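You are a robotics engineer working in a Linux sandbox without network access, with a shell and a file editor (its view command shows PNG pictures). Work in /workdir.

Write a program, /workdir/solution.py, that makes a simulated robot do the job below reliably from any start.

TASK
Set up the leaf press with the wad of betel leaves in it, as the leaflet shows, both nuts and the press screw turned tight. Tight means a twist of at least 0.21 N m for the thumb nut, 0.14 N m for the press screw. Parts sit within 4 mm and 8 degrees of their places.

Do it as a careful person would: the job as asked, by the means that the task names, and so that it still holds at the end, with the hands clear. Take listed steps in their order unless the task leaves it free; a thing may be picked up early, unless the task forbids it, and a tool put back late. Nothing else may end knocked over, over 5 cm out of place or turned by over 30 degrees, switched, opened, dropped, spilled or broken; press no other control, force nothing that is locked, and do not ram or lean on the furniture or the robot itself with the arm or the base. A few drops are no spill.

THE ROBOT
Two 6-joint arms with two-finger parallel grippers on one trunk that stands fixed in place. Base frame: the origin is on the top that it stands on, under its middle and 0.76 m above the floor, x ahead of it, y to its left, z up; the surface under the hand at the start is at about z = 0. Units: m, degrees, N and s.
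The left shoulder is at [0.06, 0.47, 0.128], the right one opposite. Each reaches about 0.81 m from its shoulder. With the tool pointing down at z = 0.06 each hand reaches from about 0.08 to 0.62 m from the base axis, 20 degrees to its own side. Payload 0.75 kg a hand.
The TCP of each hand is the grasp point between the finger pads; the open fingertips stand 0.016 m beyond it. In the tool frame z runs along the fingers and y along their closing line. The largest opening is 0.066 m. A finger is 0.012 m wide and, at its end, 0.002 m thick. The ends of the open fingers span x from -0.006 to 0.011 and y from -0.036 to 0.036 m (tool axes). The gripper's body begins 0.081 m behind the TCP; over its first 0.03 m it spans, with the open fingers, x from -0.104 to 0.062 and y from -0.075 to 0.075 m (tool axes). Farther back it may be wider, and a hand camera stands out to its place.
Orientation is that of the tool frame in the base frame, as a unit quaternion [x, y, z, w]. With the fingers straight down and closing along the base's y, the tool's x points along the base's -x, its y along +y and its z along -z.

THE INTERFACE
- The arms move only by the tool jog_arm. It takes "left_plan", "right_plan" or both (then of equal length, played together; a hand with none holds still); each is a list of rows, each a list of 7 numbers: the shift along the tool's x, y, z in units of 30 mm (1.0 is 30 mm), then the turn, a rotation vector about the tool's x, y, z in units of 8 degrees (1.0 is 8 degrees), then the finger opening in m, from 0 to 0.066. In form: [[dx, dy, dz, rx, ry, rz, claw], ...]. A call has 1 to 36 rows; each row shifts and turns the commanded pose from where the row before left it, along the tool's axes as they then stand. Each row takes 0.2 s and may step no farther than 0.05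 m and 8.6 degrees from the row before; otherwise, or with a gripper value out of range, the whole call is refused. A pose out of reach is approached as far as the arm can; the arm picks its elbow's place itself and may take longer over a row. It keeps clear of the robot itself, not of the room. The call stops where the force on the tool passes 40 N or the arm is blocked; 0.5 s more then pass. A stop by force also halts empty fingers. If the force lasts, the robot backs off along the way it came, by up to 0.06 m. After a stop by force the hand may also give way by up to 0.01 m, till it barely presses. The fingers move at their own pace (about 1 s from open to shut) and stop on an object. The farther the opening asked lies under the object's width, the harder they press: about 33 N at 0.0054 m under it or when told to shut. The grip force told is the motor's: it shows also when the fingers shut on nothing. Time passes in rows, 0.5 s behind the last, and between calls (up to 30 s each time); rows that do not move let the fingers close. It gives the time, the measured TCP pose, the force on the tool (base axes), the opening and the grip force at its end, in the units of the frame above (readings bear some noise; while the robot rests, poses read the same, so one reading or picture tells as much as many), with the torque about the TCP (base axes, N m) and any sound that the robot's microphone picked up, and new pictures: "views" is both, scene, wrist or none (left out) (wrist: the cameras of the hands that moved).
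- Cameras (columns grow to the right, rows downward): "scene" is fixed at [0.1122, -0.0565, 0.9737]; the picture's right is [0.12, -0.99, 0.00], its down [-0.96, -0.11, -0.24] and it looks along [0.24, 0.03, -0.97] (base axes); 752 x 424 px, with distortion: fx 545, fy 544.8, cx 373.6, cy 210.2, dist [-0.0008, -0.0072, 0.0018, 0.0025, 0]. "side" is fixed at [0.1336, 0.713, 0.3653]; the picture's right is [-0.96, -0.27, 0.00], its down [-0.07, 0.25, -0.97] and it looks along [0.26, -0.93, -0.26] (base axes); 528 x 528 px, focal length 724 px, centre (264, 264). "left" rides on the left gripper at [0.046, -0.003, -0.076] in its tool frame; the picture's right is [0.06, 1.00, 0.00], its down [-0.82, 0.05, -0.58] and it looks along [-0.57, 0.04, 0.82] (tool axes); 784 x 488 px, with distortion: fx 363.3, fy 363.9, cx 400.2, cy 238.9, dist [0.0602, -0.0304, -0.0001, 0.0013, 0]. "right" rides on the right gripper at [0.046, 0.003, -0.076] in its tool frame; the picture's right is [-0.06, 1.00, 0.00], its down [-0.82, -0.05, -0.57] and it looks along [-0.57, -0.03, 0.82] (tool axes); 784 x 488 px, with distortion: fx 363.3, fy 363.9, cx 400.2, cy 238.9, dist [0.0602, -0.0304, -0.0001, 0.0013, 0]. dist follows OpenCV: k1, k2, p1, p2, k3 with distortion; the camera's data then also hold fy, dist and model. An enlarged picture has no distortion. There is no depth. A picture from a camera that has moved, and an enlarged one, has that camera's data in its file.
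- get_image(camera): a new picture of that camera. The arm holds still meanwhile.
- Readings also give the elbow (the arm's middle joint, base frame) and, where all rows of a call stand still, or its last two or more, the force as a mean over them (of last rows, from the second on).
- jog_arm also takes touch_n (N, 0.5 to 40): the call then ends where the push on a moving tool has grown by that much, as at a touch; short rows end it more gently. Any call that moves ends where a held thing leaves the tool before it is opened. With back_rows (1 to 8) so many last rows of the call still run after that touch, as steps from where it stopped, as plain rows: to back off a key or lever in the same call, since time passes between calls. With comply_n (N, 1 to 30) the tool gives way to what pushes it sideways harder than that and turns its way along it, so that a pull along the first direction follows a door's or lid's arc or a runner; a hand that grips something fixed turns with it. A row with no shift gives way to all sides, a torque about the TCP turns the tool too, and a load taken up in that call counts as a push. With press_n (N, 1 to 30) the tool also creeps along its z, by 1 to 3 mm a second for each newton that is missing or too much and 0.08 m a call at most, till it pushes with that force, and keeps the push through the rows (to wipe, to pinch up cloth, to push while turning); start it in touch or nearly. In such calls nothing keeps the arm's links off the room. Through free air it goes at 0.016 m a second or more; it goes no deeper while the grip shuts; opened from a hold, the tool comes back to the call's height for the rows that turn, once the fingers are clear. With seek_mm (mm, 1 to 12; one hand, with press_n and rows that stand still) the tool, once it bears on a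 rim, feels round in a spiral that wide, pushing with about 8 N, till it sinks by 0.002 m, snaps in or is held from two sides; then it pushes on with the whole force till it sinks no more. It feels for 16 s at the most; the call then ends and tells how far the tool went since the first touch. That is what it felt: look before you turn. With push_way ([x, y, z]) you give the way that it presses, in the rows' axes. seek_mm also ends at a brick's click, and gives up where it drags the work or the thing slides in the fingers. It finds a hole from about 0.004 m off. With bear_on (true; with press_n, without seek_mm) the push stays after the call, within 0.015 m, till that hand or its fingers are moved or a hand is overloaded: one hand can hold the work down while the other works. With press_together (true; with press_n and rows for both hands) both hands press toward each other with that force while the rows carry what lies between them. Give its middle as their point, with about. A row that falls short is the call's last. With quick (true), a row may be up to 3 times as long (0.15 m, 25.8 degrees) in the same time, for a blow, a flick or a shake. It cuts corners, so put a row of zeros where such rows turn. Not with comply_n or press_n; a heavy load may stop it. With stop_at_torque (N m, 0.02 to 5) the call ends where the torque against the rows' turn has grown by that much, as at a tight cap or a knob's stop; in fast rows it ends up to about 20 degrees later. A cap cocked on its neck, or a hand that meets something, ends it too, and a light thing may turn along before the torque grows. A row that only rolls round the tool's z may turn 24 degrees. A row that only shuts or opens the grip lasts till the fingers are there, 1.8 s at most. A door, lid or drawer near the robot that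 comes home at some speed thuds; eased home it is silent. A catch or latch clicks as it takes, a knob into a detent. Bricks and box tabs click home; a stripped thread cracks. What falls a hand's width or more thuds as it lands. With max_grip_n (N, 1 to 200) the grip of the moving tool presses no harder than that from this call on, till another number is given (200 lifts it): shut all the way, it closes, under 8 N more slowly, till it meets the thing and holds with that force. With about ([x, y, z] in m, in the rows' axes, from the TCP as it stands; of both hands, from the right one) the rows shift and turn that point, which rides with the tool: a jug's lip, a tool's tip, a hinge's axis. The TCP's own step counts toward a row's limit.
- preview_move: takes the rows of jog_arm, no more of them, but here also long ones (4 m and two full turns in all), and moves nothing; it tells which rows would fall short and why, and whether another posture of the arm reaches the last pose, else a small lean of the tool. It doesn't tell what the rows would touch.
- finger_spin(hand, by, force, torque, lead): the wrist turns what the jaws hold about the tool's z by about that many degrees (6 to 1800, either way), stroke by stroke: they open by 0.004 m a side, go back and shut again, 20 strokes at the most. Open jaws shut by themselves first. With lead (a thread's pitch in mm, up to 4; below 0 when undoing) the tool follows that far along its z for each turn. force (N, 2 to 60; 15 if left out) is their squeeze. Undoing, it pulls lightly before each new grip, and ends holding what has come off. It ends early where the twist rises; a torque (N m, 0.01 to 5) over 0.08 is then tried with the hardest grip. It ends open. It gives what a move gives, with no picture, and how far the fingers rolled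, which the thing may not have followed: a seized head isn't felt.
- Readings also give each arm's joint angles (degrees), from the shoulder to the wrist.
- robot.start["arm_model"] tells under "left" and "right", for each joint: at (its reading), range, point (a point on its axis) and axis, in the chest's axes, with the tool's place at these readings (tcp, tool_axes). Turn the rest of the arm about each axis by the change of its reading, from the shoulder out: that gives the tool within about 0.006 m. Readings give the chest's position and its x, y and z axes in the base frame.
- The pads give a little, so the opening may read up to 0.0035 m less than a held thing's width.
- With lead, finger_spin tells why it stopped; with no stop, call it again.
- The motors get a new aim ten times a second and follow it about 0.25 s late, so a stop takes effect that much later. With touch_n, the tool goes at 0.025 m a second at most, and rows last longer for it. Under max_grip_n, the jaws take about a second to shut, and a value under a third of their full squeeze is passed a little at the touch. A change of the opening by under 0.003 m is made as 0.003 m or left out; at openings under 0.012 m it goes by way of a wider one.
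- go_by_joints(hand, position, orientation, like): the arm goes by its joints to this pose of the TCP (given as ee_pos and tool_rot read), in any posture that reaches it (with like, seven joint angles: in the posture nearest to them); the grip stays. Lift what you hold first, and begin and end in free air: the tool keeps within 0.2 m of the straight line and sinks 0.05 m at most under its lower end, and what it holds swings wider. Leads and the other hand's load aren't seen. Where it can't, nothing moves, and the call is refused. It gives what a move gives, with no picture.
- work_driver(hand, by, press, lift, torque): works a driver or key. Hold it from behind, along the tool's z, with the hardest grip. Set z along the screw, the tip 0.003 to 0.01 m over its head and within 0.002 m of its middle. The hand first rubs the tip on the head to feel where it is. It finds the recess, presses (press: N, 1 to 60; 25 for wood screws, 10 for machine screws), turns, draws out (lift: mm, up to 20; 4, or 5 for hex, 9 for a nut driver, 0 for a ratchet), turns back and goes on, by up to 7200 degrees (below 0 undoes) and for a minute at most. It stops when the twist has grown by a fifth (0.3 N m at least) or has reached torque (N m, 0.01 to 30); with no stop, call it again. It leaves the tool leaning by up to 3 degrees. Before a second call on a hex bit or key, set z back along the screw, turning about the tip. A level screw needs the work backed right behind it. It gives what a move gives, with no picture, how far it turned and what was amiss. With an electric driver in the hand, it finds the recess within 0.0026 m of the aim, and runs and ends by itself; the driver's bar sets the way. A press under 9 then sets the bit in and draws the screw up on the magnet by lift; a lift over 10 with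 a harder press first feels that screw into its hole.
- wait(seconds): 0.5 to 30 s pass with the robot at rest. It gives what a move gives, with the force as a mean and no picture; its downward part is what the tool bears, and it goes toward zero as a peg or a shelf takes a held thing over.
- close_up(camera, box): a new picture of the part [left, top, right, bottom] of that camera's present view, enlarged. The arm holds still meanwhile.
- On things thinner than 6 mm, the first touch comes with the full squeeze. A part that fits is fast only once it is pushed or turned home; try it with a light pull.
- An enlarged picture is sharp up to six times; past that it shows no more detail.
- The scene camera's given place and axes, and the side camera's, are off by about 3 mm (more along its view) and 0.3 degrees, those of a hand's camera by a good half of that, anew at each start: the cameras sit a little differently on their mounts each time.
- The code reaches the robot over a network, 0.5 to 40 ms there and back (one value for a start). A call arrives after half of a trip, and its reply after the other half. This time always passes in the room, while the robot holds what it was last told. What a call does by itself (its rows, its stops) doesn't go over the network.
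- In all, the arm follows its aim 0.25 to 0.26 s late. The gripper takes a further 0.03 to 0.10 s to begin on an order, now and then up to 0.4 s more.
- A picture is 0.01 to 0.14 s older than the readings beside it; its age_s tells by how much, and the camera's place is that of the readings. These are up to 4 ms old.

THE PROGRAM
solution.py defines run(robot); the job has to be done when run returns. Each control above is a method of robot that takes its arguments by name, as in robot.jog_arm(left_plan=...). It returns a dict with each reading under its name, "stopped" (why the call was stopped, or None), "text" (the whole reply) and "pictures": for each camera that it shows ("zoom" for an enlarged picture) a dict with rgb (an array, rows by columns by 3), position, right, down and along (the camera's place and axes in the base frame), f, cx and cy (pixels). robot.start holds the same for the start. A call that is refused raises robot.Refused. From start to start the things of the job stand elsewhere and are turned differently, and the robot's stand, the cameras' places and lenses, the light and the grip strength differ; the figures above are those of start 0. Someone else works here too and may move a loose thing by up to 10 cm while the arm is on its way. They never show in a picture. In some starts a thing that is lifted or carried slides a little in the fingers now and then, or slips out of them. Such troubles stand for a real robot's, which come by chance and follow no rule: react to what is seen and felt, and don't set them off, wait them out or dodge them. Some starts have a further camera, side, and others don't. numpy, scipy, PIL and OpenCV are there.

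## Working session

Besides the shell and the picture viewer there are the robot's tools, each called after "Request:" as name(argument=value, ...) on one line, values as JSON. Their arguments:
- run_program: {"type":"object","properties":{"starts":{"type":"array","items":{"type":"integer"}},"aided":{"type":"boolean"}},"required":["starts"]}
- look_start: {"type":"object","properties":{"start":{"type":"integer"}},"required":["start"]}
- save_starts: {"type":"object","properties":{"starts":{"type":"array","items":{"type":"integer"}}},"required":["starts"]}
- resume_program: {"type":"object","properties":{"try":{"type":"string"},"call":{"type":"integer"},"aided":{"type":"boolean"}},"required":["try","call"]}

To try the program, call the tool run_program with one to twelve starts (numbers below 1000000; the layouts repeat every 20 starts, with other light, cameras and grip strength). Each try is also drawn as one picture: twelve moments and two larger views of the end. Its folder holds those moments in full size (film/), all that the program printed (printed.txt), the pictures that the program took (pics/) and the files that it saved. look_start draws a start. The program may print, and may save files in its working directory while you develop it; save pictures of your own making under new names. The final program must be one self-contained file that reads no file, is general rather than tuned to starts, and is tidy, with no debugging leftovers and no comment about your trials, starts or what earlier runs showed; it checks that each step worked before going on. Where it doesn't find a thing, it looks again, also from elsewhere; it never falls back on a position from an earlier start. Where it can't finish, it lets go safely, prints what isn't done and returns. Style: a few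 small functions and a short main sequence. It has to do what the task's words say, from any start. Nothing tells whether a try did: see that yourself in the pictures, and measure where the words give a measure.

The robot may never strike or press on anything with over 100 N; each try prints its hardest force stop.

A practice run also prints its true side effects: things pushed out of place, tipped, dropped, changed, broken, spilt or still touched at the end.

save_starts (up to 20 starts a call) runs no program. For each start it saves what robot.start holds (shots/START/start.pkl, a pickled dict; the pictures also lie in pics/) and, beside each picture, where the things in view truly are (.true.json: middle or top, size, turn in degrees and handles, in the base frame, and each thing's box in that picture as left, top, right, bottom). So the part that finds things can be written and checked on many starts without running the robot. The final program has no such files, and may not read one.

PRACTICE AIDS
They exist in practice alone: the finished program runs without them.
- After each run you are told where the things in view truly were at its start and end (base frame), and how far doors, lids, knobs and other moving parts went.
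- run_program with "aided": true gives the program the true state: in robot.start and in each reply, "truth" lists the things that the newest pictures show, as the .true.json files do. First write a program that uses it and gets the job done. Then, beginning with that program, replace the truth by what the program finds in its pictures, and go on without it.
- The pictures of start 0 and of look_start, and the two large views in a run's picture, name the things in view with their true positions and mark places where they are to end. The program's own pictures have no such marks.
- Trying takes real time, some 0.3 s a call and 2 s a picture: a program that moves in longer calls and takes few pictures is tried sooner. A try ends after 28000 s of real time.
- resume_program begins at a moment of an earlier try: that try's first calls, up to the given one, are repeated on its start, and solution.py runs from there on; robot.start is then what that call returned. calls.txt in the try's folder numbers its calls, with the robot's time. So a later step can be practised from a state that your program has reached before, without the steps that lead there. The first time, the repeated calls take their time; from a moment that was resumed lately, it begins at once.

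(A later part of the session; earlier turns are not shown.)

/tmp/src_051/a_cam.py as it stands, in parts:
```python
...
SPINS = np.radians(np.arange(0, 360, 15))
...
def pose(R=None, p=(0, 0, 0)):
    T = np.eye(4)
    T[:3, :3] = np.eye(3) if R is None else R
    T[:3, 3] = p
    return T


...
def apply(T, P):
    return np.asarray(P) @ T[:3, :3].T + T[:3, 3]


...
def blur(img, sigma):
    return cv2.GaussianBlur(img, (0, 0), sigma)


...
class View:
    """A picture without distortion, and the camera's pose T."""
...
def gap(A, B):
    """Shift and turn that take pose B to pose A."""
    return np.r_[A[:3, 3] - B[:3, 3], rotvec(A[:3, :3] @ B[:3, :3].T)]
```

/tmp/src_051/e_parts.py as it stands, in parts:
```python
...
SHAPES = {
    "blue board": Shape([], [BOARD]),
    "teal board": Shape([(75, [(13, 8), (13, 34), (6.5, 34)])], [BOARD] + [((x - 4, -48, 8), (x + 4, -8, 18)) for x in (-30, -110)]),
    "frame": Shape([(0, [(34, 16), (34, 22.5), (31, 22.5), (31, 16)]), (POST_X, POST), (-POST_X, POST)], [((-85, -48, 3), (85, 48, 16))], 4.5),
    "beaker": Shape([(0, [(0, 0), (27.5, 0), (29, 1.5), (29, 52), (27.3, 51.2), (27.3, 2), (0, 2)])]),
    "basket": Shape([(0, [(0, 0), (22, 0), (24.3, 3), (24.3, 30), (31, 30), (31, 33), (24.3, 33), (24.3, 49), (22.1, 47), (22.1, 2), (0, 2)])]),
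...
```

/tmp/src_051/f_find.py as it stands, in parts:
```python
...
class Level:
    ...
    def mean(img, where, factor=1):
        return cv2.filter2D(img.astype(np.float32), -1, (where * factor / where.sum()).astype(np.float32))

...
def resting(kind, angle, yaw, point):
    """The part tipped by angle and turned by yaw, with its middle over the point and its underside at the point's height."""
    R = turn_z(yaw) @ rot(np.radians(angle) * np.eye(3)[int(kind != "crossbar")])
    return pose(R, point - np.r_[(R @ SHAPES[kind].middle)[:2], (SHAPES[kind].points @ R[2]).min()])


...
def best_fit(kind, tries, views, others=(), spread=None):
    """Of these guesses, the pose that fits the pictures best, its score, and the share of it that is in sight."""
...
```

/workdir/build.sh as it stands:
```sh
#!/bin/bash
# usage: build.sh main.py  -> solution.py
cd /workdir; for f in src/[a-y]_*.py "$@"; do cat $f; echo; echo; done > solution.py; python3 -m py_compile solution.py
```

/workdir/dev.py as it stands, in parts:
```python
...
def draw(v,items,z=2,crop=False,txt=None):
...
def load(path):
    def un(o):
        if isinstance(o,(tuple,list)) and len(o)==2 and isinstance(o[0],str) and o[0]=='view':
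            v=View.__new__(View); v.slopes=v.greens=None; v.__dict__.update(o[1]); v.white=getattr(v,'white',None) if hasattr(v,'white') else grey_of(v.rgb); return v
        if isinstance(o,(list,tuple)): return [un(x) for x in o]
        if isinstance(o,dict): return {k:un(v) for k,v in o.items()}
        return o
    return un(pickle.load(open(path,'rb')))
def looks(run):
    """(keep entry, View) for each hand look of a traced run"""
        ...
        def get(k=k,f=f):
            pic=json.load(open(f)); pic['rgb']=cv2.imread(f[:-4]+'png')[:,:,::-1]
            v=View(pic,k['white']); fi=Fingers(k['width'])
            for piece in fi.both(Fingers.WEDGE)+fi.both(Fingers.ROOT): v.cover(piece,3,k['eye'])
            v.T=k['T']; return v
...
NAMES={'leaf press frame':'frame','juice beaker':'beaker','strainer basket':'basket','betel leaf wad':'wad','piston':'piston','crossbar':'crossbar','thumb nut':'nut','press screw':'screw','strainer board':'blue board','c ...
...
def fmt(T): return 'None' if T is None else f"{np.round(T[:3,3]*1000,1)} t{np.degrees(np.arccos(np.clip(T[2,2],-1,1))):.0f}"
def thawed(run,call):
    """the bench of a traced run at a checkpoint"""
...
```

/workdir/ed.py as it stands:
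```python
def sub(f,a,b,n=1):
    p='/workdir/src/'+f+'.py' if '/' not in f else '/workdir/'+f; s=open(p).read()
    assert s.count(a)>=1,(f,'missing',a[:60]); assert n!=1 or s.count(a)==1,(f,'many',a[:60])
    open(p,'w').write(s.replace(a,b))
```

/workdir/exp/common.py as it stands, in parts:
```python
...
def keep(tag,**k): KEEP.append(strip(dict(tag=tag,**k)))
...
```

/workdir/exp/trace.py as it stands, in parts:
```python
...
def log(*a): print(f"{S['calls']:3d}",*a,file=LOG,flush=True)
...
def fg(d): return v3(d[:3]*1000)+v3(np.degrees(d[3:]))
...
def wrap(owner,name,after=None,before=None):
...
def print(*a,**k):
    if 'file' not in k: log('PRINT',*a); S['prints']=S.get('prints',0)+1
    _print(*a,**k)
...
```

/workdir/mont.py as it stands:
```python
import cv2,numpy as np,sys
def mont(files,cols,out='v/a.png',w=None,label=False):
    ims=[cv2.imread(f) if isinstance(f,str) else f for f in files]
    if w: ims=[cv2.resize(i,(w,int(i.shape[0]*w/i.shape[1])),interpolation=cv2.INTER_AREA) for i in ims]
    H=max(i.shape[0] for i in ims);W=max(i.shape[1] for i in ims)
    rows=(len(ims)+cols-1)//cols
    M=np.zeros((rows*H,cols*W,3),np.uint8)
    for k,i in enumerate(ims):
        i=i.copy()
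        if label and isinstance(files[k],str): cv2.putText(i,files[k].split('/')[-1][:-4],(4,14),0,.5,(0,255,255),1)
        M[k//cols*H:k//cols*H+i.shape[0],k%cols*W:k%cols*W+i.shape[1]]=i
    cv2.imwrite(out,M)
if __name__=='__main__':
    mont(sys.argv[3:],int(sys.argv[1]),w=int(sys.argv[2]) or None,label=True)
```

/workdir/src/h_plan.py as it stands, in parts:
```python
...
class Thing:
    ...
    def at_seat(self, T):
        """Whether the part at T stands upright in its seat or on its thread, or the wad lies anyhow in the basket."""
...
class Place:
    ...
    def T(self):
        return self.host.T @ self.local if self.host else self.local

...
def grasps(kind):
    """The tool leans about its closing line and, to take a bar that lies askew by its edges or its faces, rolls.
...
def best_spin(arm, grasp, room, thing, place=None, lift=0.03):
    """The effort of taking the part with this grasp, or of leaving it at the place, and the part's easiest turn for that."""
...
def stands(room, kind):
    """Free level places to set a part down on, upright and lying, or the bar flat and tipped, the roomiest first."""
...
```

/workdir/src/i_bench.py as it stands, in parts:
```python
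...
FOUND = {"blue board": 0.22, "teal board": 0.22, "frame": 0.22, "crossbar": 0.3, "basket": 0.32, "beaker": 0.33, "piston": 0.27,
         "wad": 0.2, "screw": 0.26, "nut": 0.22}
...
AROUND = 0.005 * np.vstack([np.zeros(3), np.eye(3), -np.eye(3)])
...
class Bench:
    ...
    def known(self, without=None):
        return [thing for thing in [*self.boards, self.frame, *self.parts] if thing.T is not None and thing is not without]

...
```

```bash
cd /workdir && cat > t_in.py <<'E'
from dev import *
import re
cases=[]
for run in sorted(os.listdir('runs')):
    if not os.path.exists(f'runs/{run}/keep.pkl') or int(run[:3])<25: continue
    try: L=list(looks(run))
    except Exception as e: continue
    txt=open(f'runs/{run}/log.txt').read()
    who={int(m[0]):m[1] for m in re.findall(r'^ *(\d+)   look . (\w+)',txt,re.M)}
    n=0
    for (k0,g0),(k1,g1) in zip(L,L[1:]):
        t={NAMES.get(t['name']):t for t in k1['truth']}
        if k0['held'] or k1['held'] or 'wad' not in t or 'basket' not in t or k1['call']-k0['call']>3: continue
        if who.get(k0['call']) not in('sits','seat_views','settles') or who.get(k1['call'])!='look_at': continue
        d=np.array(t['wad']['centre'])-t['basket']['centre']
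        if np.linalg.norm(d)>.02 or ('piston' in t and np.linalg.norm((np.array(t['piston']['centre'])-t['basket']['centre'])[:2])<.01): continue
        th=dict(k1['things'])
        if 'basket' not in th: continue
        n+=1
        if n>8: break
        vs=[g0(),g1()]
        cases.append(dict(run=run,call=k1['call'],views=[dict(v.__dict__) for v in vs],things=k1['things'],d=d,tilt=t['wad'].get('tilt',0)))
    if n: print(run,n,end='; ')
pickle.dump(cases,open('/tmp/in.pkl','wb')); print(len(cases))
E
./py t_in.py; nproc
```

```text
025_start20 1; 025_start22 1; 025_start26 2; 025_start33 1; 025_start37 3; 032_start49 1; 032_start50 1; 032_start51 1; 032_start54 1; 032_start57 1; 033_start55 1; 033_start58 1; 033_start59 1; 033_start71 1; 033_start72 1; 033_start77 1; 034_start44 1; 034_start47 1; 034_start78 1; 034_start91 1; 034_start92 1; 034_start97 1; 039_start100 1; 039_start101 1; 039_start109 1; 039_start111 1; 039_start116 1; 039_start117 1; 041_start109 9; 044_start91 3; 045_start91 9; 049_start91 9; 050_start91 7; 051_start122 2; 051_start123 2; 051_start125 3; 051_start128 2; 051_start130 2; 052_start126 8; 84
2
```

```bash
cd /workdir && cat > t_in2.py <<'E'
from dev import *
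cases=pickle.load(open('/tmp/in.pkl','rb'))
def mk(d,f):
    v=View.__new__(View); v.__dict__.update(d); v.slopes=None
    return f(v)
def plain(v): return v
def lift(g):
    def f(v):
        v.rgb=(255*(v.rgb/255)**g).astype(np.float32); return v
    return f
def gain(k,s=0.8,off=25):
    def f(v):
        img=blur(v.rgb.astype(np.float32),s); level=blur(img.mean(axis=2),3)[...,None]+off
        v.slopes=[k*cv2.Scharr(img,cv2.CV_32F,*way)/(32*level) for way in((1,0),(0,1))]; return v
    return f
V={'plain':plain,'g2':gain(2),'g2s12':gain(2.5,1.2),'g3s15':gain(3.5,1.5),'o8':gain(1.5,1.2,8)}
res={n:[] for n in V}
for c in cases:
    th=dict(c['things']); home=th['basket']@pose(p=(0,0,.002))
    others=[(SHAPES[k],T) for k,T in c['things'] if k in('basket','beaker','frame')]
    on_edge=[resting("wad",90,yaw,home[:3,3]+s) for yaw in SPINS[:12] for s in AROUND if not s[2]]
    line=f"{c['run']} {c['call']} t{c['tilt']:.0f} "
    for n,f in V.items():
        vs=[mk(d,f) for d in c['views']]
        flat,other=(best_fit('wad',tr,vs,others) for tr in([home],on_edge))
        e=np.linalg.norm((apply(flat[0],SHAPES['wad'].middle)-home[:3,3]-c['d'])[:2])*1000
        res[n].append((c['tilt'],flat[1],other[1],e)); line+=f'| {flat[1]:.2f} {other[1]:.2f} {e:.1f} '
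    if c['tilt']>10 or res['plain'][-1][1]<.2: print(line,flush=True)
for n,r in res.items():
    r=np.array(r); F=r[r[:,0]<10]; E=r[r[:,0]>60]
    print(n,'flat: score',np.percentile(F[:,1],[0,10,50]),'ratio',np.percentile(F[:,2]/F[:,1],[50,90,100]),'err',np.percentile(F[:,3],[50,90,100]),'edge ratio',np.percentile(E[:,2]/E[:,1],[0,10,50]),len(F),len(E))
E
time ./py t_in2.py; grep -n "def best_fit" -A22 src/f_find.py
```

```text
025_start20 139 t140 | 0.28 0.25 2.0 | 0.29 0.26 2.0 | 0.28 0.25 2.0 | 0.25 0.25 1.9 | 0.27 0.25 2.0 
034_start91 132 t82 | 0.17 0.24 4.2 | 0.18 0.25 4.2 | 0.18 0.22 4.2 | 0.17 0.22 4.2 | 0.18 0.22 4.2 
041_start109 194 t0 | 0.18 0.15 0.5 | 0.20 0.16 0.5 | 0.17 0.15 0.5 | 0.15 0.13 0.5 | 0.17 0.15 0.5 
041_start109 214 t0 | 0.17 0.15 1.2 | 0.18 0.16 1.2 | 0.17 0.16 1.2 | 0.17 0.14 1.3 | 0.17 0.15 1.2 
041_start109 233 t0 | 0.18 0.16 0.8 | 0.19 0.16 0.8 | 0.15 0.15 0.9 | 0.13 0.15 1.1 | 0.15 0.15 0.9 
041_start109 255 t0 | 0.18 0.17 0.9 | 0.19 0.18 0.9 | 0.17 0.17 1.1 | 0.16 0.15 1.2 | 0.18 0.17 1.1 
041_start109 275 t0 | 0.17 0.12 0.7 | 0.18 0.15 0.7 | 0.15 0.12 0.6 | 0.14 0.12 0.8 | 0.16 0.13 0.7 
041_start109 299 t0 | 0.15 0.12 0.6 | 0.16 0.13 0.6 | 0.13 0.11 0.4 | 0.12 0.10 0.3 | 0.14 0.14 0.5 
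044_start91 139 t82 | 0.14 0.18 2.5 | 0.14 0.15 2.5 | 0.14 0.18 2.5 | 0.14 0.18 2.8 | 0.13 0.18 2.5 
044_start91 158 t82 | 0.13 0.22 8.2 | 0.14 0.23 8.4 | 0.12 0.23 8.4 | 0.12 0.22 8.4 | 0.12 0.23 8.5 
044_start91 187 t90 | 0.14 0.29 5.1 | 0.15 0.30 5.1 | 0.14 0.29 5.0 | 0.14 0.29 5.0 | 0.15 0.29 5.1 
045_start91 139 t82 | 0.18 0.19 2.1 | 0.18 0.19 2.0 | 0.16 0.19 2.4 | 0.16 0.18 2.5 | 0.16 0.19 2.4 
045_start91 150 t90 | 0.13 0.21 2.5 | 0.13 0.22 3.2 | 0.12 0.20 2.6 | 0.12 0.19 3.5 | 0.12 0.20 2.7 
045_start91 176 t90 | 0.14 0.26 9.1 | 0.15 0.30 9.2 | 0.14 0.29 9.0 | 0.12 0.28 8.7 | 0.13 0.29 9.0 
045_start91 198 t90 | 0.12 0.14 0.8 | 0.13 0.14 0.8 | 0.13 0.14 0.8 | 0.13 0.13 0.8 | 0.13 0.14 0.8 
045_start91 218 t90 | 0.12 0.23 0.6 | 0.13 0.24 0.6 | 0.12 0.22 0.5 | 0.12 0.22 0.2 | 0.12 0.22 0.5 
045_start91 241 t90 | 0.11 0.16 5.2 | 0.12 0.16 5.2 | 0.11 0.16 5.0 | 0.11 0.15 4.8 | 0.11 0.16 5.0 
045_start91 266 t90 | 0.14 0.21 6.5 | 0.09 0.23 4.0 | 0.15 0.22 6.5 | 0.14 0.21 6.6 | 0.15 0.21 6.5 
045_start91 289 t90 | 0.15 0.20 6.3 | 0.16 0.19 6.4 | 0.14 0.18 6.2 | 0.14 0.18 6.2 | 0.15 0.17 6.3 
049_start91 139 t82 | 0.16 0.19 1.8 | 0.16 0.20 1.9 | 0.15 0.19 1.9 | 0.16 0.19 2.4 | 0.15 0.19 2.0 
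049_start91 168 t82 | 0.06 0.18 5.1 | 0.07 0.22 5.2 | 0.05 0.20 5.4 | 0.05 0.18 5.2 | 0.06 0.20 5.2 
049_start91 189 t90 | 0.07 0.21 5.4 | 0.09 0.23 5.6 | 0.06 0.21 5.4 | 0.07 0.21 6.5 | 0.07 0.22 5.1 
049_start91 212 t90 | 0.13 0.22 3.7 | 0.14 0.22 3.8 | 0.13 0.22 3.7 | 0.13 0.23 3.4 | 0.13 0.21 3.6 
049_start91 235 t90 | 0.15 0.23 7.0 | 0.16 0.23 7.1 | 0.15 0.23 7.5 | 0.14 0.23 7.6 | 0.16 0.23 7.7 
049_start91 261 t90 | 0.10 0.25 4.0 | 0.12 0.27 3.3 | 0.11 0.26 3.4 | 0.10 0.23 3.4 | 0.11 0.26 3.3 
049_start91 284 t90 | 0.13 0.22 3.2 | 0.14 0.25 3.1 | 0.14 0.23 3.3 | 0.14 0.23 3.2 | 0.14 0.23 3.1 
049_start91 302 t90 | 0.17 0.26 2.6 | 0.18 0.27 2.5 | 0.17 0.25 2.6 | 0.16 0.23 2.6 | 0.17 0.24 2.6 
050_start91 139 t82 | 0.17 0.19 2.5 | 0.18 0.19 2.5 | 0.16 0.19 2.5 | 0.16 0.19 2.6 | 0.16 0.19 2.6 
050_start91 151 t86 | 0.14 0.16 2.1 | 0.14 0.18 2.4 | 0.15 0.16 2.0 | 0.16 0.15 2.1 | 0.13 0.16 4.8 
050_start91 163 t90 | 0.17 0.17 2.2 | 0.17 0.18 2.2 | 0.16 0.17 2.2 | 0.15 0.18 1.4 | 0.16 0.18 2.2 
050_start91 175 t90 | 0.15 0.16 3.0 | 0.16 0.19 3.0 | 0.16 0.18 1.1 | 0.17 0.17 1.2 | 0.16 0.18 1.3 
050_start91 187 t90 | 0.10 0.24 5.8 | 0.11 0.25 5.1 | 0.10 0.24 5.2 | 0.12 0.23 3.6 | 0.11 0.23 5.8 
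051_start128 182 t0 | 0.13 0.17 0.6 | 0.14 0.18 0.6 | 0.13 0.16 0.6 | 0.11 0.16 0.8 | 0.13 0.17 0.6 
051_start130 148 t0 | 0.19 0.16 0.8 | 0.20 0.16 0.8 | 0.19 0.15 0.9 | 0.18 0.14 1.0 | 0.20 0.15 1.0 
052_start126 217 t0 | 0.18 0.16 0.9 | 0.19 0.17 0.8 | 0.17 0.16 0.8 | 0.15 0.15 0.9 | 0.17 0.15 0.8 
052_start126 235 t0 | 0.09 0.12 1.5 | 0.13 0.14 1.1 | 0.13 0.12 1.6 | 0.14 0.12 1.8 | 0.13 0.13 1.5 
052_start126 257 t0 | 0.11 0.13 4.6 | 0.12 0.16 4.8 | 0.11 0.13 5.4 | 0.09 0.13 5.4 | 0.11 0.14 4.8 
052_start126 276 t0 | 0.11 0.14 1.0 | 0.12 0.16 0.9 | 0.16 0.14 1.7 | 0.15 0.13 1.8 | 0.15 0.14 1.7 
052_start126 293 t0 | 0.18 0.18 0.3 | 0.21 0.19 0.3 | 0.19 0.19 0.3 | 0.17 0.17 0.2 | 0.19 0.19 0.3 
052_start126 325 t0 | 0.19 0.15 0.6 | 0.21 0.18 0.6 | 0.17 0.16 0.9 | 0.16 0.15 0.9 | 0.18 0.15 1.0 
plain flat: score [ 0.09  0.17  0.26] ratio [ 0.72  0.96  1.37] err [ 0.99  1.84  4.59] edge ratio [ 0.91  1.06  1.52] 58 26
g2 flat: score [ 0.12  0.18  0.27] ratio [ 0.74  0.93  1.31] err [ 0.99  1.83  4.77] edge ratio [ 0.92  1.04  1.46] 58 26
g2s12 flat: score [ 0.11  0.16  0.25] ratio [ 0.75  0.95  1.22] err [ 1.06  1.83  5.38] edge ratio [ 0.90  1.07  1.50] 58 26
g3s15 flat: score [ 0.09  0.14  0.24] ratio [ 0.78  1.00  1.47] err [ 1.09  1.85  5.39] edge ratio [ 0.96  1.01  1.44] 58 26
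o8 flat: score [ 0.11  0.16  0.25] ratio [ 0.75  0.99  1.32] err [ 1.06  1.85  4.85] edge ratio [ 0.92  1.16  1.45] 58 26
211:def best_fit(kind, tries, views, others=(), spread=None):
212-    """Of these guesses, the pose that fits the pictures best, its score, and the share of it that is in sight."""
213-    spread = (ON_TABLE if kind == "frame" or "board" in kind else LOOSE) if spread is None else spread
214-    fine = np.clip(min(0.8 * np.linalg.norm(view.eye - tries[0][:3, 3]) / view.K[0, 0] for view in views), 0.0003, 0.001)
215-    if len(tries) > 15:
216-        tries = sorted(tries, key=lambda T: -refit(kind, T, views[:1], spread, (0.003,), others)[1])[:10]
217-    for widths, count in (((0.003, 0.0015), 4), ((0.0015, 0.0008, fine, fine), 1)):
218-        results = sorted((refit(kind, T, views, spread, widths, others) for T in tries), key=lambda result: -result[1])
219-        tries = [T for T, _, _ in results[:count]]
220-    return results[0]
real	8m48.491s
user	8m45.291s
sys	0m1.472s
```

```bash
cd /workdir && cat > e1.py <<'E'
from ed import sub
sub('j_job', '''        if score < 0.55 * FOUND["wad"] or not wad.at_seat(T):
            return False
''', '''        if score < 0.55 * FOUND["wad"] or not wad.at_seat(T):
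            continue
''')
sub('j_job', "np.linalg.norm(way) < 0.002 and", "np.linalg.norm(way) < 0.002 + 0.0002 * wad.strokes and")
sub('j_job', '''    for _ in range(10):
        views, home''', '''    for _ in range(12):
        views, home''')
E
./py e1.py
cat >> exp/trace.py <<'E'
wrap(Arm,'go',lambda r,m,c,arm,goal,step=0:c=='stroke' and log('  drawn',fg(gap(arm.tool,m))),lambda arm,*a:arm.tool)
E
./build.sh exp/trace.py; rm -rf /tmp/src_053; cp -r src /tmp/src_053
```

```text
(no output)
```

Request:
run_program(starts=[144,147,152,153,154,155], aided=true)

```text
start 144: the program ran to its end; ended at 1432 s after 879 calls; force stops 0; side effects: none; picture: runs/053_start144/film.png
truly, at the start (base frame, m): leaf press frame middle [0.265, -0.039, 0.072], turned -61.0 degrees; juice beaker middle [0.173, 0.106, 0.034], turned 91.0 degrees; strainer basket middle [0.258, 0.142, 0.033], turned 53.0 degrees; betel leaf wad middle [0.35, 0.109, 0.017], turned -96.0 degrees; piston middle [0.418, 0.175, 0.03], turned 8.0 degrees; crossbar middle [0.199, -0.301, 0.015], turned 179.0 degrees; thumb nut middle [0.136, -0.2, 0.008], turned 75.0 degrees; thumb nut middle [0.303, -0.227, 0.015], turned -19.0 degrees; press screw middle [0.389, -0.273, 0.029], turned -103.0 degrees; crossbar board middle [0.305, -0.238, 0.017], turned -90.0 degrees; strainer board middle [0.305, 0.15, 0.004], turned -90.0 degrees; steel cup of fennel seeds middle [0.33, -0.35, 0.02], turned -90.0 degrees; steel cup of rock sugar middle [0.42, -0.355, 0.02], turned -90.0 degrees; leaflet middle [0.595, -0.105, 0.133], turned -92.0 degrees; fresh betel leaf middle [0.347, 0.316, 0.005], its own corners [[0.309, 0.355, 0.005], [0.295, 0.306, 0.006], [0.352, 0.29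, 0.005], [0.366, 0.337, 0.004]], 100% lying open; steel cup of cardamom pods middle [0.365, -0.435, 0.02], turned -90.0 degrees
truly, at the end (base frame, m): leaf press frame middle [0.255, -0.042, 0.072], turned -54.0 degrees; juice beaker middle [0.254, -0.042, 0.042], turned 142.0 degrees; strainer basket middle [0.255, -0.042, 0.063], turned 59.0 degrees; betel leaf wad middle [0.252, -0.043, 0.051], turned -125.0 degrees; piston middle [0.255, -0.042, 0.082], turned -21.0 degrees; crossbar middle [0.254, -0.042, 0.124], turned 126.0 degrees; thumb nut middle [0.291, -0.092, 0.134], turned 77.0 degrees; thumb nut middle [0.218, 0.009, 0.134], turned 24.0 degrees; press screw middle [0.254, -0.042, 0.138], turned -122.0 degrees; steel cup of cardamom pods middle [0.365, -0.435, 0.02], turned -90.0 degrees; napkin middle [0.26, 0.585, 0.002], its own corners [[0.183, 0.653, 0.001], [0.182, 0.647, 0.002], [0.187, 0.648, 0.003], [0.189, 0.65, 0.004]], 27% lying open; fresh betel leaf middle [0.349, 0.394, 0.005], its own corners [[0.291, 0.411, 0.004], [0.306, 0.352, 0.006], [0.362, 0.362, 0.005], [0.345, 0.429, 0.004]], 100% lying open; steel cup of fennel seeds middle [0.33, -0.35, 0.02], turned -90.0 degrees; fresh betel leaf middle [0.271, 0.355, 0.005], its own corners [[0.247, 0.298, 0.004], [0.305, 0.304, 0.005], [0.275, 0.42, 0.004], [0.271, 0.42, 0.004]], 100% lying open; steel thali middle [0.32, 0.36, 0.012], turned -90.0 degrees; side plate middle [0.26, -0.635, 0.01], turned -90.0 degrees
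Trying again: the crossbar has slid in the fingers.
Trying again: the nut isn't where it was.

start 147: the program ran to its end; ended at 1412 s after 815 calls; force stops 0; side effects: none; picture: runs/053_start147/film.png
truly, at the start (base frame, m): leaf press frame middle [0.29, -0.015, 0.072], turned -73.0 degrees; juice beaker middle [0.13, 0.216, 0.031], turned -50.0 degrees; strainer basket middle [0.248, 0.196, 0.033], turned -30.0 degrees; betel leaf wad middle [0.355, 0.2, 0.017], turned -90.0 degrees; piston middle [0.447, 0.135, 0.027], turned -108.0 degrees; crossbar middle [0.192, -0.25, 0.02], turned 24.0 degrees; thumb nut middle [0.168, -0.149, 0.015], turned -171.0 degrees; thumb nut middle [0.307, -0.156, 0.015], turned 2.0 degrees; press screw middle [0.443, -0.218, 0.029], turned 78.0 degrees; crossbar board middle [0.304, -0.188, 0.017], turned -89.0 degrees; strainer board middle [0.305, 0.2, 0.004], turned -90.0 degrees; steel cup of fennel seeds middle [0.33, -0.3, 0.02], turned -90.0 degrees; steel cup of rock sugar middle [0.42, -0.305, 0.02], turned -90.0 degrees; steel cup of cardamom pods middle [0.365, -0.385, 0.02], turned -90.0 degrees; leaflet middle [0.592, -0.032, 0.133], turned -89.0 degrees; fresh betel leaf middle [0.347, 0.366, 0.005], its own corners [[0.309, 0.405, 0.005], [0.295, 0.356, 0.006], [0.352, 0.34, 0.005], [0.366, 0.387, 0.004]], 100% lying open
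truly, at the end (base frame, m): leaf press frame middle [0.29, -0.015, 0.072], turned -73.0 degrees; juice beaker middle [0.29, -0.016, 0.042], turned -15.0 degrees; strainer basket middle [0.29, -0.015, 0.063], turned -31.0 degrees; betel leaf wad middle [0.291, -0.015, 0.051], turned -110.0 degrees; piston middle [0.291, -0.014, 0.082], turned -133.0 degrees; crossbar middle [0.29, -0.014, 0.124], turned -73.0 degrees; thumb nut middle [0.307, -0.074, 0.134], turned 135.0 degrees; thumb nut middle [0.272, 0.045, 0.134], turned -15.0 degrees; press screw middle [0.29, -0.014, 0.138], turned -33.0 degrees; fresh betel leaf middle [0.271, 0.405, 0.005], its own corners [[0.247, 0.348, 0.004], [0.305, 0.354, 0.005], [0.275, 0.47, 0.004], [0.271, 0.47, 0.004]], 100% lying open; steel thali middle [0.32, 0.41, 0.012], turned -90.0 degrees; fresh betel leaf middle [0.349, 0.444, 0.005], its own corners [[0.291, 0.461, 0.004], [0.306, 0.402, 0.006], [0.362, 0.412, 0.005], [0.345, 0.479, 0.004]], 100% lying open; side plate middle [0.26, -0.585, 0.01], turned -90.0 degrees; steel cup of cardamom pods middle [0.365, -0.385, 0.02], turned -90.0 degrees; fresh betel leaf middle [0.347, 0.366, 0.005], its own corners [[0.309, 0.405, 0.005], [0.295, 0.356, 0.006], [0.352, 0.34, 0.005], [0.366, 0.387, 0.004]], 100% lying open; steel cup of fennel seeds middle [0.33, -0.3, 0.02], turned -90.0 degrees

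start 152: the program ran to its end; ended at 1433 s after 862 calls; force stops 0; side effects: none; picture: runs/053_start152/film.png
truly, at the start (base frame, m): leaf press frame middle [0.325, 0.062, 0.072], turned -89.0 degrees; juice beaker middle [0.24, 0.25, 0.034], turned -90.0 degrees; strainer basket middle [0.342, 0.212, 0.033], turned 83.0 degrees; betel leaf wad middle [0.425, 0.278, 0.017], turned 87.0 degrees; piston middle [0.505, 0.238, 0.03], turned -75.0 degrees; crossbar middle [0.249, -0.135, 0.021], turned -86.0 degrees; thumb nut middle [0.361, -0.074, 0.012], turned -151.0 degrees; thumb nut middle [0.426, -0.172, 0.015], turned -98.0 degrees; press screw middle [0.461, -0.094, 0.029], turned -130.0 degrees; crossbar board middle [0.346, -0.133, 0.017], turned -89.0 degrees; steel cup of fennel seeds middle [0.38, -0.25, 0.02], turned -90.0 degrees; steel cup of rock sugar middle [0.47, -0.255, 0.02], turned -90.0 degrees; strainer board middle [0.355, 0.25, 0.004], turned -90.0 degrees; steel cup of cardamom pods middle [0.415, -0.335, 0.02], turned -90.0 degrees; leaflet middle [0.63, -0.045, 0.133], turned -92.0 degrees; fresh betel leaf middle [0.397, 0.416, 0.005], its own corners [[0.359, 0.455, 0.005], [0.345, 0.406, 0.006], [0.402, 0.39, 0.005], [0.416, 0.437, 0.004]], 100% lying open
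truly, at the end (base frame, m): leaf press frame middle [0.324, 0.062, 0.072], turned -89.0 degrees; juice beaker middle [0.324, 0.061, 0.042], turned -38.0 degrees; strainer basket middle [0.324, 0.062, 0.063], turned 47.0 degrees; betel leaf wad middle [0.325, 0.063, 0.051], turned 75.0 degrees; piston middle [0.324, 0.062, 0.082], turned -87.0 degrees; crossbar middle [0.324, 0.063, 0.124], turned -89.0 degrees; thumb nut middle [0.324, 0.124, 0.134], turned -144.0 degrees; thumb nut middle [0.325, 0.0, 0.134], turned -116.0 degrees; press screw middle [0.324, 0.063, 0.138], turned 86.0 degrees; fresh betel leaf middle [0.321, 0.455, 0.005], its own corners [[0.297, 0.398, 0.004], [0.355, 0.404, 0.005], [0.325, 0.52, 0.004], [0.321, 0.52, 0.004]], 100% lying open; side plate middle [0.31, -0.535, 0.01], turned -90.0 degrees; steel thali middle [0.37, 0.46, 0.012], turned -90.0 degrees; fresh betel leaf middle [0.399, 0.494, 0.005], its own corners [[0.341, 0.511, 0.004], [0.356, 0.452, 0.006], [0.412, 0.462, 0.005], [0.395, 0.529, 0.004]], 100% lying open; fresh betel leaf middle [0.397, 0.416, 0.005], its own corners [[0.359, 0.455, 0.005], [0.345, 0.406, 0.006], [0.402, 0.39, 0.005], [0.416, 0.437, 0.004]], 100% lying open; steel cup of cardamom pods middle [0.415, -0.335, 0.02], turned -90.0 degrees; napkin middle [0.31, 0.685, 0.002], its own corners [[0.233, 0.753, 0.001], [0.232, 0.747, 0.002], [0.237, 0.748, 0.003], [0.239, 0.75, 0.004]], 27% lying open

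start 153: the program ran to its end; ended at 1244 s after 737 calls; force stops 0; side effects: none; picture: runs/053_start153/film.png
truly, at the start (base frame, m): leaf press frame middle [0.277, -0.048, 0.072], turned -97.0 degrees; juice beaker middle [0.131, 0.13, 0.031], turned -77.0 degrees; strainer basket middle [0.25, 0.151, 0.033], turned -5.0 degrees; betel leaf wad middle [0.348, 0.178, 0.017], turned 11.0 degrees; piston middle [0.435, 0.084, 0.027], turned -151.0 degrees; crossbar middle [0.204, -0.263, 0.025], turned -2.0 degrees; thumb nut middle [0.182, -0.175, 0.011], turned 161.0 degrees; thumb nut middle [0.393, -0.264, 0.015], turned -130.0 degrees; press screw middle [0.312, -0.201, 0.029], turned 88.0 degrees; steel cup of rock sugar middle [0.42, -0.355, 0.02], turned -90.0 degrees; steel cup of fennel seeds middle [0.33, -0.35, 0.02], turned -90.0 degrees; strainer board middle [0.305, 0.15, 0.004], turned -90.0 degrees; crossbar board middle [0.274, -0.237, 0.017], turned -92.0 degrees; steel cup of cardamom pods middle [0.365, -0.435, 0.02], turned -90.0 degrees; leaflet middle [0.597, -0.082, 0.133], turned -90.0 degrees; lid middle [0.55, -0.48, 0.093], turned -102.0 degrees
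truly, at the end (base frame, m): leaf press frame middle [0.275, -0.048, 0.072], turned -95.0 degrees; juice beaker middle [0.276, -0.048, 0.042], turned 150.0 degrees; strainer basket middle [0.276, -0.049, 0.063], turned -7.0 degrees; betel leaf wad middle [0.276, -0.046, 0.051], turned 129.0 degrees; piston middle [0.277, -0.05, 0.082], turned -165.0 degrees; crossbar middle [0.276, -0.049, 0.124], turned -95.0 degrees; thumb nut middle [0.281, 0.014, 0.134], turned 128.0 degrees; thumb nut middle [0.269, -0.11, 0.134], turned -92.0 degrees; press screw middle [0.314, -0.202, 0.029], turned -2.0 degrees; steel cup of cardamom pods middle [0.365, -0.435, 0.02], turned -90.0 degrees; steel cup of fennel seeds middle [0.33, -0.35, 0.02], turned -90.0 degrees; fresh betel leaf middle [0.271, 0.355, 0.005], its own corners [[0.247, 0.298, 0.004], [0.305, 0.304, 0.005], [0.275, 0.42, 0.004], [0.271, 0.42, 0.004]], 100% lying open; steel thali middle [0.32, 0.36, 0.012], turned -90.0 degrees; side plate middle [0.26, -0.635, 0.01], turned -90.0 degrees; fresh betel leaf middle [0.347, 0.316, 0.005], its own corners [[0.309, 0.355, 0.005], [0.295, 0.306, 0.006], [0.352, 0.29, 0.005], [0.366, 0.337, 0.004]], 100% lying open; steel cup of rock sugar middle [0.42, -0.355, 0.02], turned -90.0 degrees
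Trying again: no way to bring the screw to its place.
Trying again: no way to bring the screw to its place.
Trying again: no way to bring the screw to its place.
Trying again: no way to bring the screw to its place.
Trying again: no way to bring the screw to its place.
Stopped: no way to bring the screw to its place. Not done: screw

start 154: the program ran to its end; ended at 1352 s after 828 calls; force stops 0; side effects: none; picture: runs/053_start154/film.png
truly, at the start (base frame, m): leaf press frame middle [0.277, 0.015, 0.072], turned -95.0 degrees; juice beaker middle [0.151, 0.132, 0.031], turned 27.0 degrees; strainer basket middle [0.253, 0.195, 0.033], turned -114.0 degrees; betel leaf wad middle [0.355, 0.149, 0.017], turned -11.0 degrees; piston middle [0.425, 0.2, 0.03], turned -90.0 degrees; crossbar middle [0.235, -0.216, 0.025], turned 0.0 degrees; thumb nut middle [0.317, -0.126, 0.008], turned 41.0 degrees; thumb nut middle [0.24, -0.166, 0.015], turned -62.0 degrees; press screw middle [0.434, -0.195, 0.029], turned 157.0 degrees; strainer board middle [0.305, 0.2, 0.004], turned -90.0 degrees; crossbar board middle [0.305, -0.188, 0.017], turned -90.0 degrees; steel cup of fennel seeds middle [0.33, -0.3, 0.02], turned -90.0 degrees; steel cup of rock sugar middle [0.42, -0.305, 0.02], turned -90.0 degrees; leaflet middle [0.587, -0.051, 0.133], turned -91.0 degrees; fresh betel leaf middle [0.347, 0.366, 0.005], its own corners [[0.309, 0.405, 0.005], [0.295, 0.356, 0.006], [0.352, 0.34, 0.005], [0.366, 0.387, 0.004]], 100% lying open; steel cup of cardamom pods middle [0.365, -0.385, 0.02], turned -90.0 degrees
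truly, at the end (base frame, m): leaf press frame middle [0.277, 0.015, 0.072], turned -95.0 degrees; juice beaker middle [0.277, 0.014, 0.042], turned 58.0 degrees; strainer basket middle [0.277, 0.014, 0.063], turned -91.0 degrees; betel leaf wad middle [0.278, 0.015, 0.051], turned -28.0 degrees; piston middle [0.278, 0.013, 0.082], turned -106.0 degrees; crossbar middle [0.278, 0.014, 0.124], turned -96.0 degrees; thumb nut middle [0.271, -0.047, 0.134], turned 5.0 degrees; thumb nut middle [0.283, 0.077, 0.134], turned -60.0 degrees; press screw middle [0.278, 0.014, 0.138], turned 174.0 degrees; fresh betel leaf middle [0.271, 0.405, 0.005], its own corners [[0.247, 0.348, 0.004], [0.305, 0.354, 0.005], [0.275, 0.47, 0.004], [0.271, 0.47, 0.004]], 100% lying open; side plate middle [0.26, -0.585, 0.01], turned -90.0 degrees; steel thali middle [0.32, 0.41, 0.012], turned -90.0 degrees; fresh betel leaf middle [0.349, 0.444, 0.005], its own corners [[0.291, 0.461, 0.004], [0.306, 0.402, 0.006], [0.362, 0.412, 0.005], [0.345, 0.479, 0.004]], 100% lying open; fresh betel leaf middle [0.347, 0.366, 0.005], its own corners [[0.309, 0.405, 0.005], [0.295, 0.356, 0.006], [0.352, 0.34, 0.005], [0.366, 0.387, 0.004]], 100% lying open; steel cup of cardamom pods middle [0.365, -0.385, 0.02], turned -90.0 degrees; steel cup of fennel seeds middle [0.33, -0.3, 0.02], turned -90.0 degrees
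Trying again: the nut doesn't go in.

start 155: the program ran to its end; ended at 1173 s after 701 calls; force stops 0; side effects: none; picture: runs/053_start155/film.png
truly, at the start (base frame, m): leaf press frame middle [0.289, 0.022, 0.072], turned -99.0 degrees; juice beaker middle [0.177, 0.182, 0.034], turned -139.0 degrees; strainer basket middle [0.278, 0.21, 0.033], turned -102.0 degrees; betel leaf wad middle [0.351, 0.171, 0.017], turned 139.0 degrees; piston middle [0.456, 0.173, 0.03], turned -176.0 degrees; crossbar middle [0.25, -0.18, 0.015], turned -90.0 degrees; thumb nut middle [0.323, -0.223, 0.015], turned 64.0 degrees; thumb nut middle [0.31, -0.138, 0.015], turned 17.0 degrees; press screw middle [0.381, -0.213, 0.029], turned 140.0 degrees; strainer board middle [0.305, 0.2, 0.004], turned -90.0 degrees; crossbar board middle [0.305, -0.188, 0.017], turned -90.0 degrees; steel cup of fennel seeds middle [0.33, -0.3, 0.02], turned -90.0 degrees; steel cup of rock sugar middle [0.42, -0.305, 0.02], turned -90.0 degrees; steel cup of cardamom pods middle [0.365, -0.385, 0.02], turned -90.0 degrees; fresh betel leaf middle [0.347, 0.366, 0.005], its own corners [[0.309, 0.405, 0.005], [0.295, 0.356, 0.006], [0.352, 0.34, 0.005], [0.366, 0.387, 0.004]], 100% lying open; lid middle [0.55, -0.43, 0.093], turned -102.0 degrees
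truly, at the end (base frame, m): leaf press frame middle [0.289, 0.022, 0.072], turned -100.0 degrees; juice beaker middle [0.289, 0.022, 0.042], turned -76.0 degrees; strainer basket middle [0.29, 0.022, 0.063], turned -125.0 degrees; betel leaf wad middle [0.291, 0.021, 0.051], turned 118.0 degrees; piston middle [0.291, 0.022, 0.082], turned -177.0 degrees; crossbar middle [0.289, 0.021, 0.124], turned 81.0 degrees; thumb nut middle [0.299, 0.083, 0.134], turned 135.0 degrees; thumb nut middle [0.279, -0.039, 0.134], turned 8.0 degrees; press screw middle [0.289, 0.021, 0.138], turned -123.0 degrees; fresh betel leaf middle [0.271, 0.405, 0.005], its own corners [[0.247, 0.348, 0.004], [0.305, 0.354, 0.005], [0.275, 0.47, 0.004], [0.271, 0.47, 0.004]], 100% lying open; steel thali middle [0.32, 0.41, 0.012], turned -90.0 degrees; fresh betel leaf middle [0.349, 0.444, 0.005], its own corners [[0.291, 0.461, 0.004], [0.306, 0.402, 0.006], [0.362, 0.412, 0.005], [0.345, 0.479, 0.004]], 100% lying open; side plate middle [0.26, -0.585, 0.01], turned -90.0 degrees; steel cup of cardamom pods middle [0.365, -0.385, 0.02], turned -90.0 degrees; fresh betel leaf middle [0.347, 0.366, 0.005], its own corners [[0.309, 0.405, 0.005], [0.295, 0.356, 0.006], [0.352, 0.34, 0.005], [0.366, 0.387, 0.004]], 100% lying open; steel cup of fennel seeds middle [0.33, -0.3, 0.02], turned -90.0 degrees
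```

```bash
cd /workdir && n=$(grep "MOUNT screw" runs/053_start153/log.txt | awk '{print $1}'); W=200 ./lg 053_start153 $n $((n+60)) | grep -v "   search\|travel" | head -50; ls runs/053_start153/*.pkl
```

```text
652   look l look_at learnt [0.1 0.5 -0.2][0.0 -0.0 0.1] | nut [281, 14, 134] y128 t0; nut [269, -110, 134] y-92 t0
652    fit sits nut 0.42/1.00 [-0.1 0.0 0.5][-0.3 0.1 0.0] 3
652  sits nut True
652 === MOUNT screw t 1026 cpu 163s
655   fingers look_at 66 -> 65.9 0.0 [0.1 -0.3 -0.6][-0.1 -0.1 0.5]
656   look r look_at learnt [-0.5 -0.9 -1.1][0.1 -0.1 -0.0] | screw [314, -202, 29] y-2 t90
658   look r look_at learnt [-0.3 0.0 0.4][-0.0 0.1 0.1] | screw [314, -202, 29] y-2 t90
658    fit confirm frame 0.54/0.53 [-0.3 -1.1 0.1][0.0 0.0 0.3] 1
658  inspect screw 0.39 0.39 0.39 0.15 best [312.7 -171.0 29.7] t90 y178 lost: []
658 PRINT Trying again: no way to bring the screw to its place.
660   fingers back_off 76 -> 65.9 0.1 [-0.2 0.5 -0.1][0.2 -0.1 0.3]
669    fit place blue board 0.57/0.95 [-1.1 -0.2 0.0][0.0 -0.0 0.0] 1
669    fit place teal board 0.67/0.97 [0.0 0.3 0.1][-0.0 -0.0 0.1] 1
669    fit place frame 0.56/0.57 [0.2 0.6 0.0][-0.0 0.0 -0.0] 1
669  survey mount frame [275, -48, 72] y-95 t0; beaker [276, -48, 42] y150 t0; basket [276, -49, 63] y-7 t0; wad [276, -46, 51] y129 t0; piston [277, -50, 82] y-165 t0; crossbar [276, -49, 124] y-95 t
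671   look r look_at learnt [0.5 0.1 -0.3][0.0 -0.1 0.0] | screw [314, -202, 29] y-2 t90
673   look r look_at learnt [-0.2 -0.0 0.1][0.0 0.0 0.0] | screw [314, -202, 29] y-2 t90
673  inspect screw 0.40 0.40 0.40 0.14 best [312.5 -170.9 29.6] t90 y177 lost: []
673 PRINT Trying again: no way to bring the screw to its place.
675   fingers back_off 76 -> 65.9 0.0 [-0.1 0.8 0.1][0.2 -0.1 0.3]
684    fit place blue board 0.57/0.95 [-1.1 -0.2 0.0][0.0 -0.0 0.0] 1
684    fit place teal board 0.67/0.97 [-0.1 0.3 0.1][-0.0 -0.0 0.0] 1
684    fit place frame 0.55/0.57 [0.1 0.7 0.0][-0.0 0.0 -0.1] 1
684  survey mount frame [275, -48, 72] y-95 t0; beaker [276, -48, 42] y150 t0; basket [276, -49, 63] y-7 t0; wad [276, -46, 51] y129 t0; piston [277, -50, 82] y-165 t0; crossbar [276, -49, 124] y-95 t
686   look r look_at learnt [0.2 -0.1 -0.3][0.0 -0.0 -0.1] | screw [314, -202, 29] y-2 t90
688   look r look_at learnt [-0.3 -0.0 -0.0][-0.1 0.0 0.1] | screw [314, -202, 29] y-2 t90
688  inspect screw 0.42 0.42 0.42 0.14 best [312.8 -171.0 29.4] t90 y178 lost: []
688 PRINT Trying again: no way to bring the screw to its place.
690   fingers back_off 76 -> 65.9 0.2 [-0.0 -0.1 -0.2][0.0 0.1 0.0]
699    fit place blue board 0.57/0.95 [-1.1 -0.2 0.0][0.0 -0.0 0.0] 1
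699    fit place teal board 0.67/0.97 [-0.1 0.4 0.1][-0.0 -0.0 0.0] 1
699    fit place frame 0.56/0.56 [0.2 0.8 0.0][-0.0 0.0 -0.1] 1
699  survey mount frame [275, -48, 72] y-95 t0; beaker [276, -48, 42] y150 t0; basket [276, -49, 63] y-7 t0; wad [276, -46, 51] y129 t0; piston [277, -50, 82] y-165 t0; crossbar [276, -49, 124] y-95 t
701   look r look_at learnt [0.2 0.0 -0.0][0.0 -0.0 -0.1] | screw [314, -202, 29] y-2 t90
703   look r look_at learnt [-0.4 0.0 0.3][0.0 0.1 0.0] | screw [314, -202, 29] y-2 t90
703  inspect screw 0.40 0.40 0.40 0.13 best [312.6 -171.0 29.5] t90 y179 lost: []
703 PRINT Trying again: no way to bring the screw to its place.
705   fingers back_off 76 -> 65.9 0.0 [-0.0 -0.1 -0.1][0.0 0.0 -0.0]
runs/053_start153/ck103.pkl
runs/053_start153/ck233.pkl
runs/053_start153/ck275.pkl
runs/053_start153/ck322.pkl
runs/053_start153/ck361.pkl
runs/053_start153/ck482.pkl
runs/053_start153/ck522.pkl
runs/053_start153/ck55.pkl
runs/053_start153/ck652.pkl
runs/053_start153/ck9.pkl
runs/053_start153/cloth.pkl
runs/053_start153/keep.pkl
```

```bash
cd /workdir && grep "MOUNT\|PRINT\|TIGHTEN" runs/053_start144/log.txt; grep -o "^ *[0-9]* .*frame \[[^]]*\] y[-0-9]*" runs/053_start144/log.txt | sed 's/ .*frame/ frame/;' | head -0; awk '/frame \[/{match($0,/frame \[[^]]*\] y[-0-9]*/); s=substr($0,RSTART,RLENGTH); if(s!=p) print $1,s; p=s}' runs/053_start144/log.txt; for r in 144 147 152 153 154 155; do echo $r; grep "drawn\|STROKE\|SETTLES" runs/053_start$r/log.txt; done
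```

```text
  9 === MOUNT beaker t 9 cpu 31s
 50 === MOUNT basket t 95 cpu 42s
100 === MOUNT wad t 154 cpu 56s
217 === MOUNT piston t 316 cpu 89s
269 === MOUNT crossbar t 381 cpu 100s
291 PRINT Trying again: the crossbar has slid in the fingers.
357 === MOUNT nut t 538 cpu 143s
397 === TIGHTEN nut
515 === MOUNT nut t 817 cpu 164s
557 === TIGHTEN nut
634 PRINT Trying again: the nut isn't where it was.
650 === TIGHTEN nut
707 === MOUNT screw t 1132 cpu 200s
753 === TIGHTEN screw
9 frame [265, -39, 72] y-61
467 frame [265, -39, 72] y-62
491 frame [265, -40, 72] y-62
575 frame [264, -40, 72] y-61
596 frame [261, -40, 72] y-59
608 frame [260, -40, 72] y-59
618 frame [259, -40, 72] y-57
634 frame [255, -42, 72] y-54
144
196   drawn [-0.1 0.7 -0.1][-0.1 -0.0 0.0]
196  STROKE [-3.0 -3.0 -12.0] t0 asked [2.3 2.6 0.0] F [4.3 -11.3 2.6]
213   drawn [0.3 1.0 -0.0][0.1 -0.0 -0.2]
213  STROKE [-3.0 -1.0 -12.0] t0 asked [2.3 1.0 0.0] F [-3.6 5.6 3.5]
217  SETTLES True seen [-2.4 0.2 8.8] true [-3.0 0.0 -12.0] t0
147
164   drawn [-1.4 3.3 -0.5][-0.2 -0.1 -0.0]
164  STROKE [3.0 -4.0 -12.0] t0 asked [-2.6 3.7 0.0] F [4.5 -8.9 1.3]
168  SETTLES True seen [1.2 0.1 8.8] true [1.0 0.0 -12.0] t0
152
145   drawn [0.9 -1.7 0.3][0.0 -0.0 0.0]
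145  STROKE [2.0 4.0 -12.0] t0 asked [0.3 -2.0 0.0] F [-4.6 6.9 0.3]
163   drawn [-0.4 -0.2 -0.1][0.0 -0.1 0.5]
163  STROKE [2.0 2.0 -12.0] t0 asked [-2.8 -2.1 0.0] F [-1.2 4.8 4.7]
180   drawn [0.1 -1.1 0.7][0.4 0.2 0.1]
180  STROKE [1.0 2.0 -12.0] t0 asked [-1.1 -2.4 0.0] F [-3.1 6.7 1.4]
184  SETTLES True seen [1.5 0.8 8.8] true [1.0 1.0 -12.0] t0
153
161   drawn [0.0 -0.5 0.7][-0.0 0.2 -0.1]
161  STROKE [-3.0 0.0 -12.0] t0 asked [3.4 -0.1 0.0] F [-6.6 10.2 0.6]
185   drawn [0.7 -0.6 -0.1][-0.2 -0.0 -0.3]
185  STROKE [-3.0 0.0 -12.0] t0 asked [3.1 1.4 0.0] F [-1.5 0.9 7.0]
207   drawn [0.2 -0.1 -0.1][0.0 -0.0 -0.2]
207  STROKE [-2.0 0.0 -12.0] t0 asked [2.9 1.4 0.0] F [1.3 -4.3 7.2]
229   drawn [1.7 2.9 0.4][-0.0 0.1 0.0]
229  STROKE [-2.0 0.0 -12.0] t0 asked [2.5 0.9 0.0] F [-5.6 -7.1 6.0]
233  SETTLES True seen [-0.6 3.1 8.8] true [0.0 3.0 -12.0] t0
154
193   drawn [-1.2 1.1 0.0][-0.3 -0.5 0.1]
193  STROKE [3.0 -2.0 -12.0] t0 asked [-3.0 1.7 0.0] F [5.1 -7.8 0.4]
210   drawn [-0.1 0.2 0.4][-0.1 -0.0 0.1]
210  STROKE [2.0 0.0 -12.0] t0 asked [-2.8 -0.4 0.0] F [5.0 -7.9 1.8]
214  SETTLES True seen [1.3 1.2 8.8] true [1.0 1.0 -12.0] t0
155
139  SETTLES True seen [0.8 -0.8 8.8] true [1.0 -1.0 -12.0] t0
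```

```bash
cd /workdir && cat > t1.py <<'E'
from dev import *
B,order=thawed('053_start153',652); sc=order[-1]
K=[k for k,g in looks('053_start153') if k['call']>670][0]
sc.T=[T for a,T in K['things'] if a=='screw'][0]; print(fmt(sc.T),sc.middle,sc.T[:3,2])
room=B.room(sc); print('far',room.far,room.sides)
for g in grasps('screw'): print(f'{g.width*1000:.0f} {np.degrees(np.arctan2(g.T[0,2],-g.T[2,2])):.0f}','take',[f'{best_spin(a,g,room,sc)[0]:.1f}' for a in B.arms],'seat',[f'{best_spin(a,g,room,sc,sc.seat)[0]:.1f}' for a in B.arms])
st=stands(room,'screw'); print(len(st),[fmt(p.T) for p in st[:4]])
v=B.scene[0]
im=draw(v,[(t.shape,t.T) for t in B.known()],2)
cv2.imwrite('v/a.png',im[100:700,500:1400])
E
./py t1.py
```

```text
[ 312.70 -171.00   29.70] t90 [ 0.31 -0.20  0.03] [-0.05 -1.00  0.00]
far 0.4634764190906939 (np.float64(-0.3097871918649779), np.float64(0.21922569861144942))
40 0 take ['inf', 'inf'] seat ['inf', '0.3']
40 -6 take ['inf', 'inf'] seat ['4.2', '1.4']
40 6 take ['inf', 'inf'] seat ['inf', '0.1']
40 -20 take ['inf', 'inf'] seat ['3.1', '3.1']
40 20 take ['inf', 'inf'] seat ['0.1', '0.1']
40 -45 take ['inf', 'inf'] seat ['2.5', '2.5']
40 45 take ['inf', 'inf'] seat ['1.6', '1.7']
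40 -60 take ['inf', 'inf'] seat ['0.6', '0.6']
40 60 take ['inf', 'inf'] seat ['5.0', '5.0']
40 -75 take ['inf', 'inf'] seat ['0.8', '0.8']
40 75 take ['inf', 'inf'] seat ['8.3', '8.4']
40 -90 take ['inf', 'inf'] seat ['1.1', '1.1']
40 90 take ['inf', 'inf'] seat ['11.5', '11.5']
40 -105 take ['inf', 'inf'] seat ['inf', 'inf']
40 105 take ['inf', 'inf'] seat ['inf', 'inf']
40 -120 take ['inf', 'inf'] seat ['inf', 'inf']
40 120 take ['inf', 'inf'] seat ['inf', 'inf']
40 -135 take ['inf', 'inf'] seat ['inf', 'inf']
40 135 take ['inf', 'inf'] seat ['inf', 'inf']
12 -120 take ['inf', 'inf'] seat ['inf', 'inf']
12 120 take ['inf', 'inf'] seat ['inf', 'inf']
12 -135 take ['inf', 'inf'] seat ['inf', 'inf']
12 135 take ['inf', 'inf'] seat ['inf', 'inf']
12 -150 take ['inf', 'inf'] seat ['inf', 'inf']
12 150 take ['inf', 'inf'] seat ['inf', 'inf']
24 ['[ 99.00  45.20  21.80] t90', '[ 99.00 -44.80  21.80] t90', '[  69.00 -119.80   21.80] t90', '[ 108.10   23.30   21.80] t90']
```

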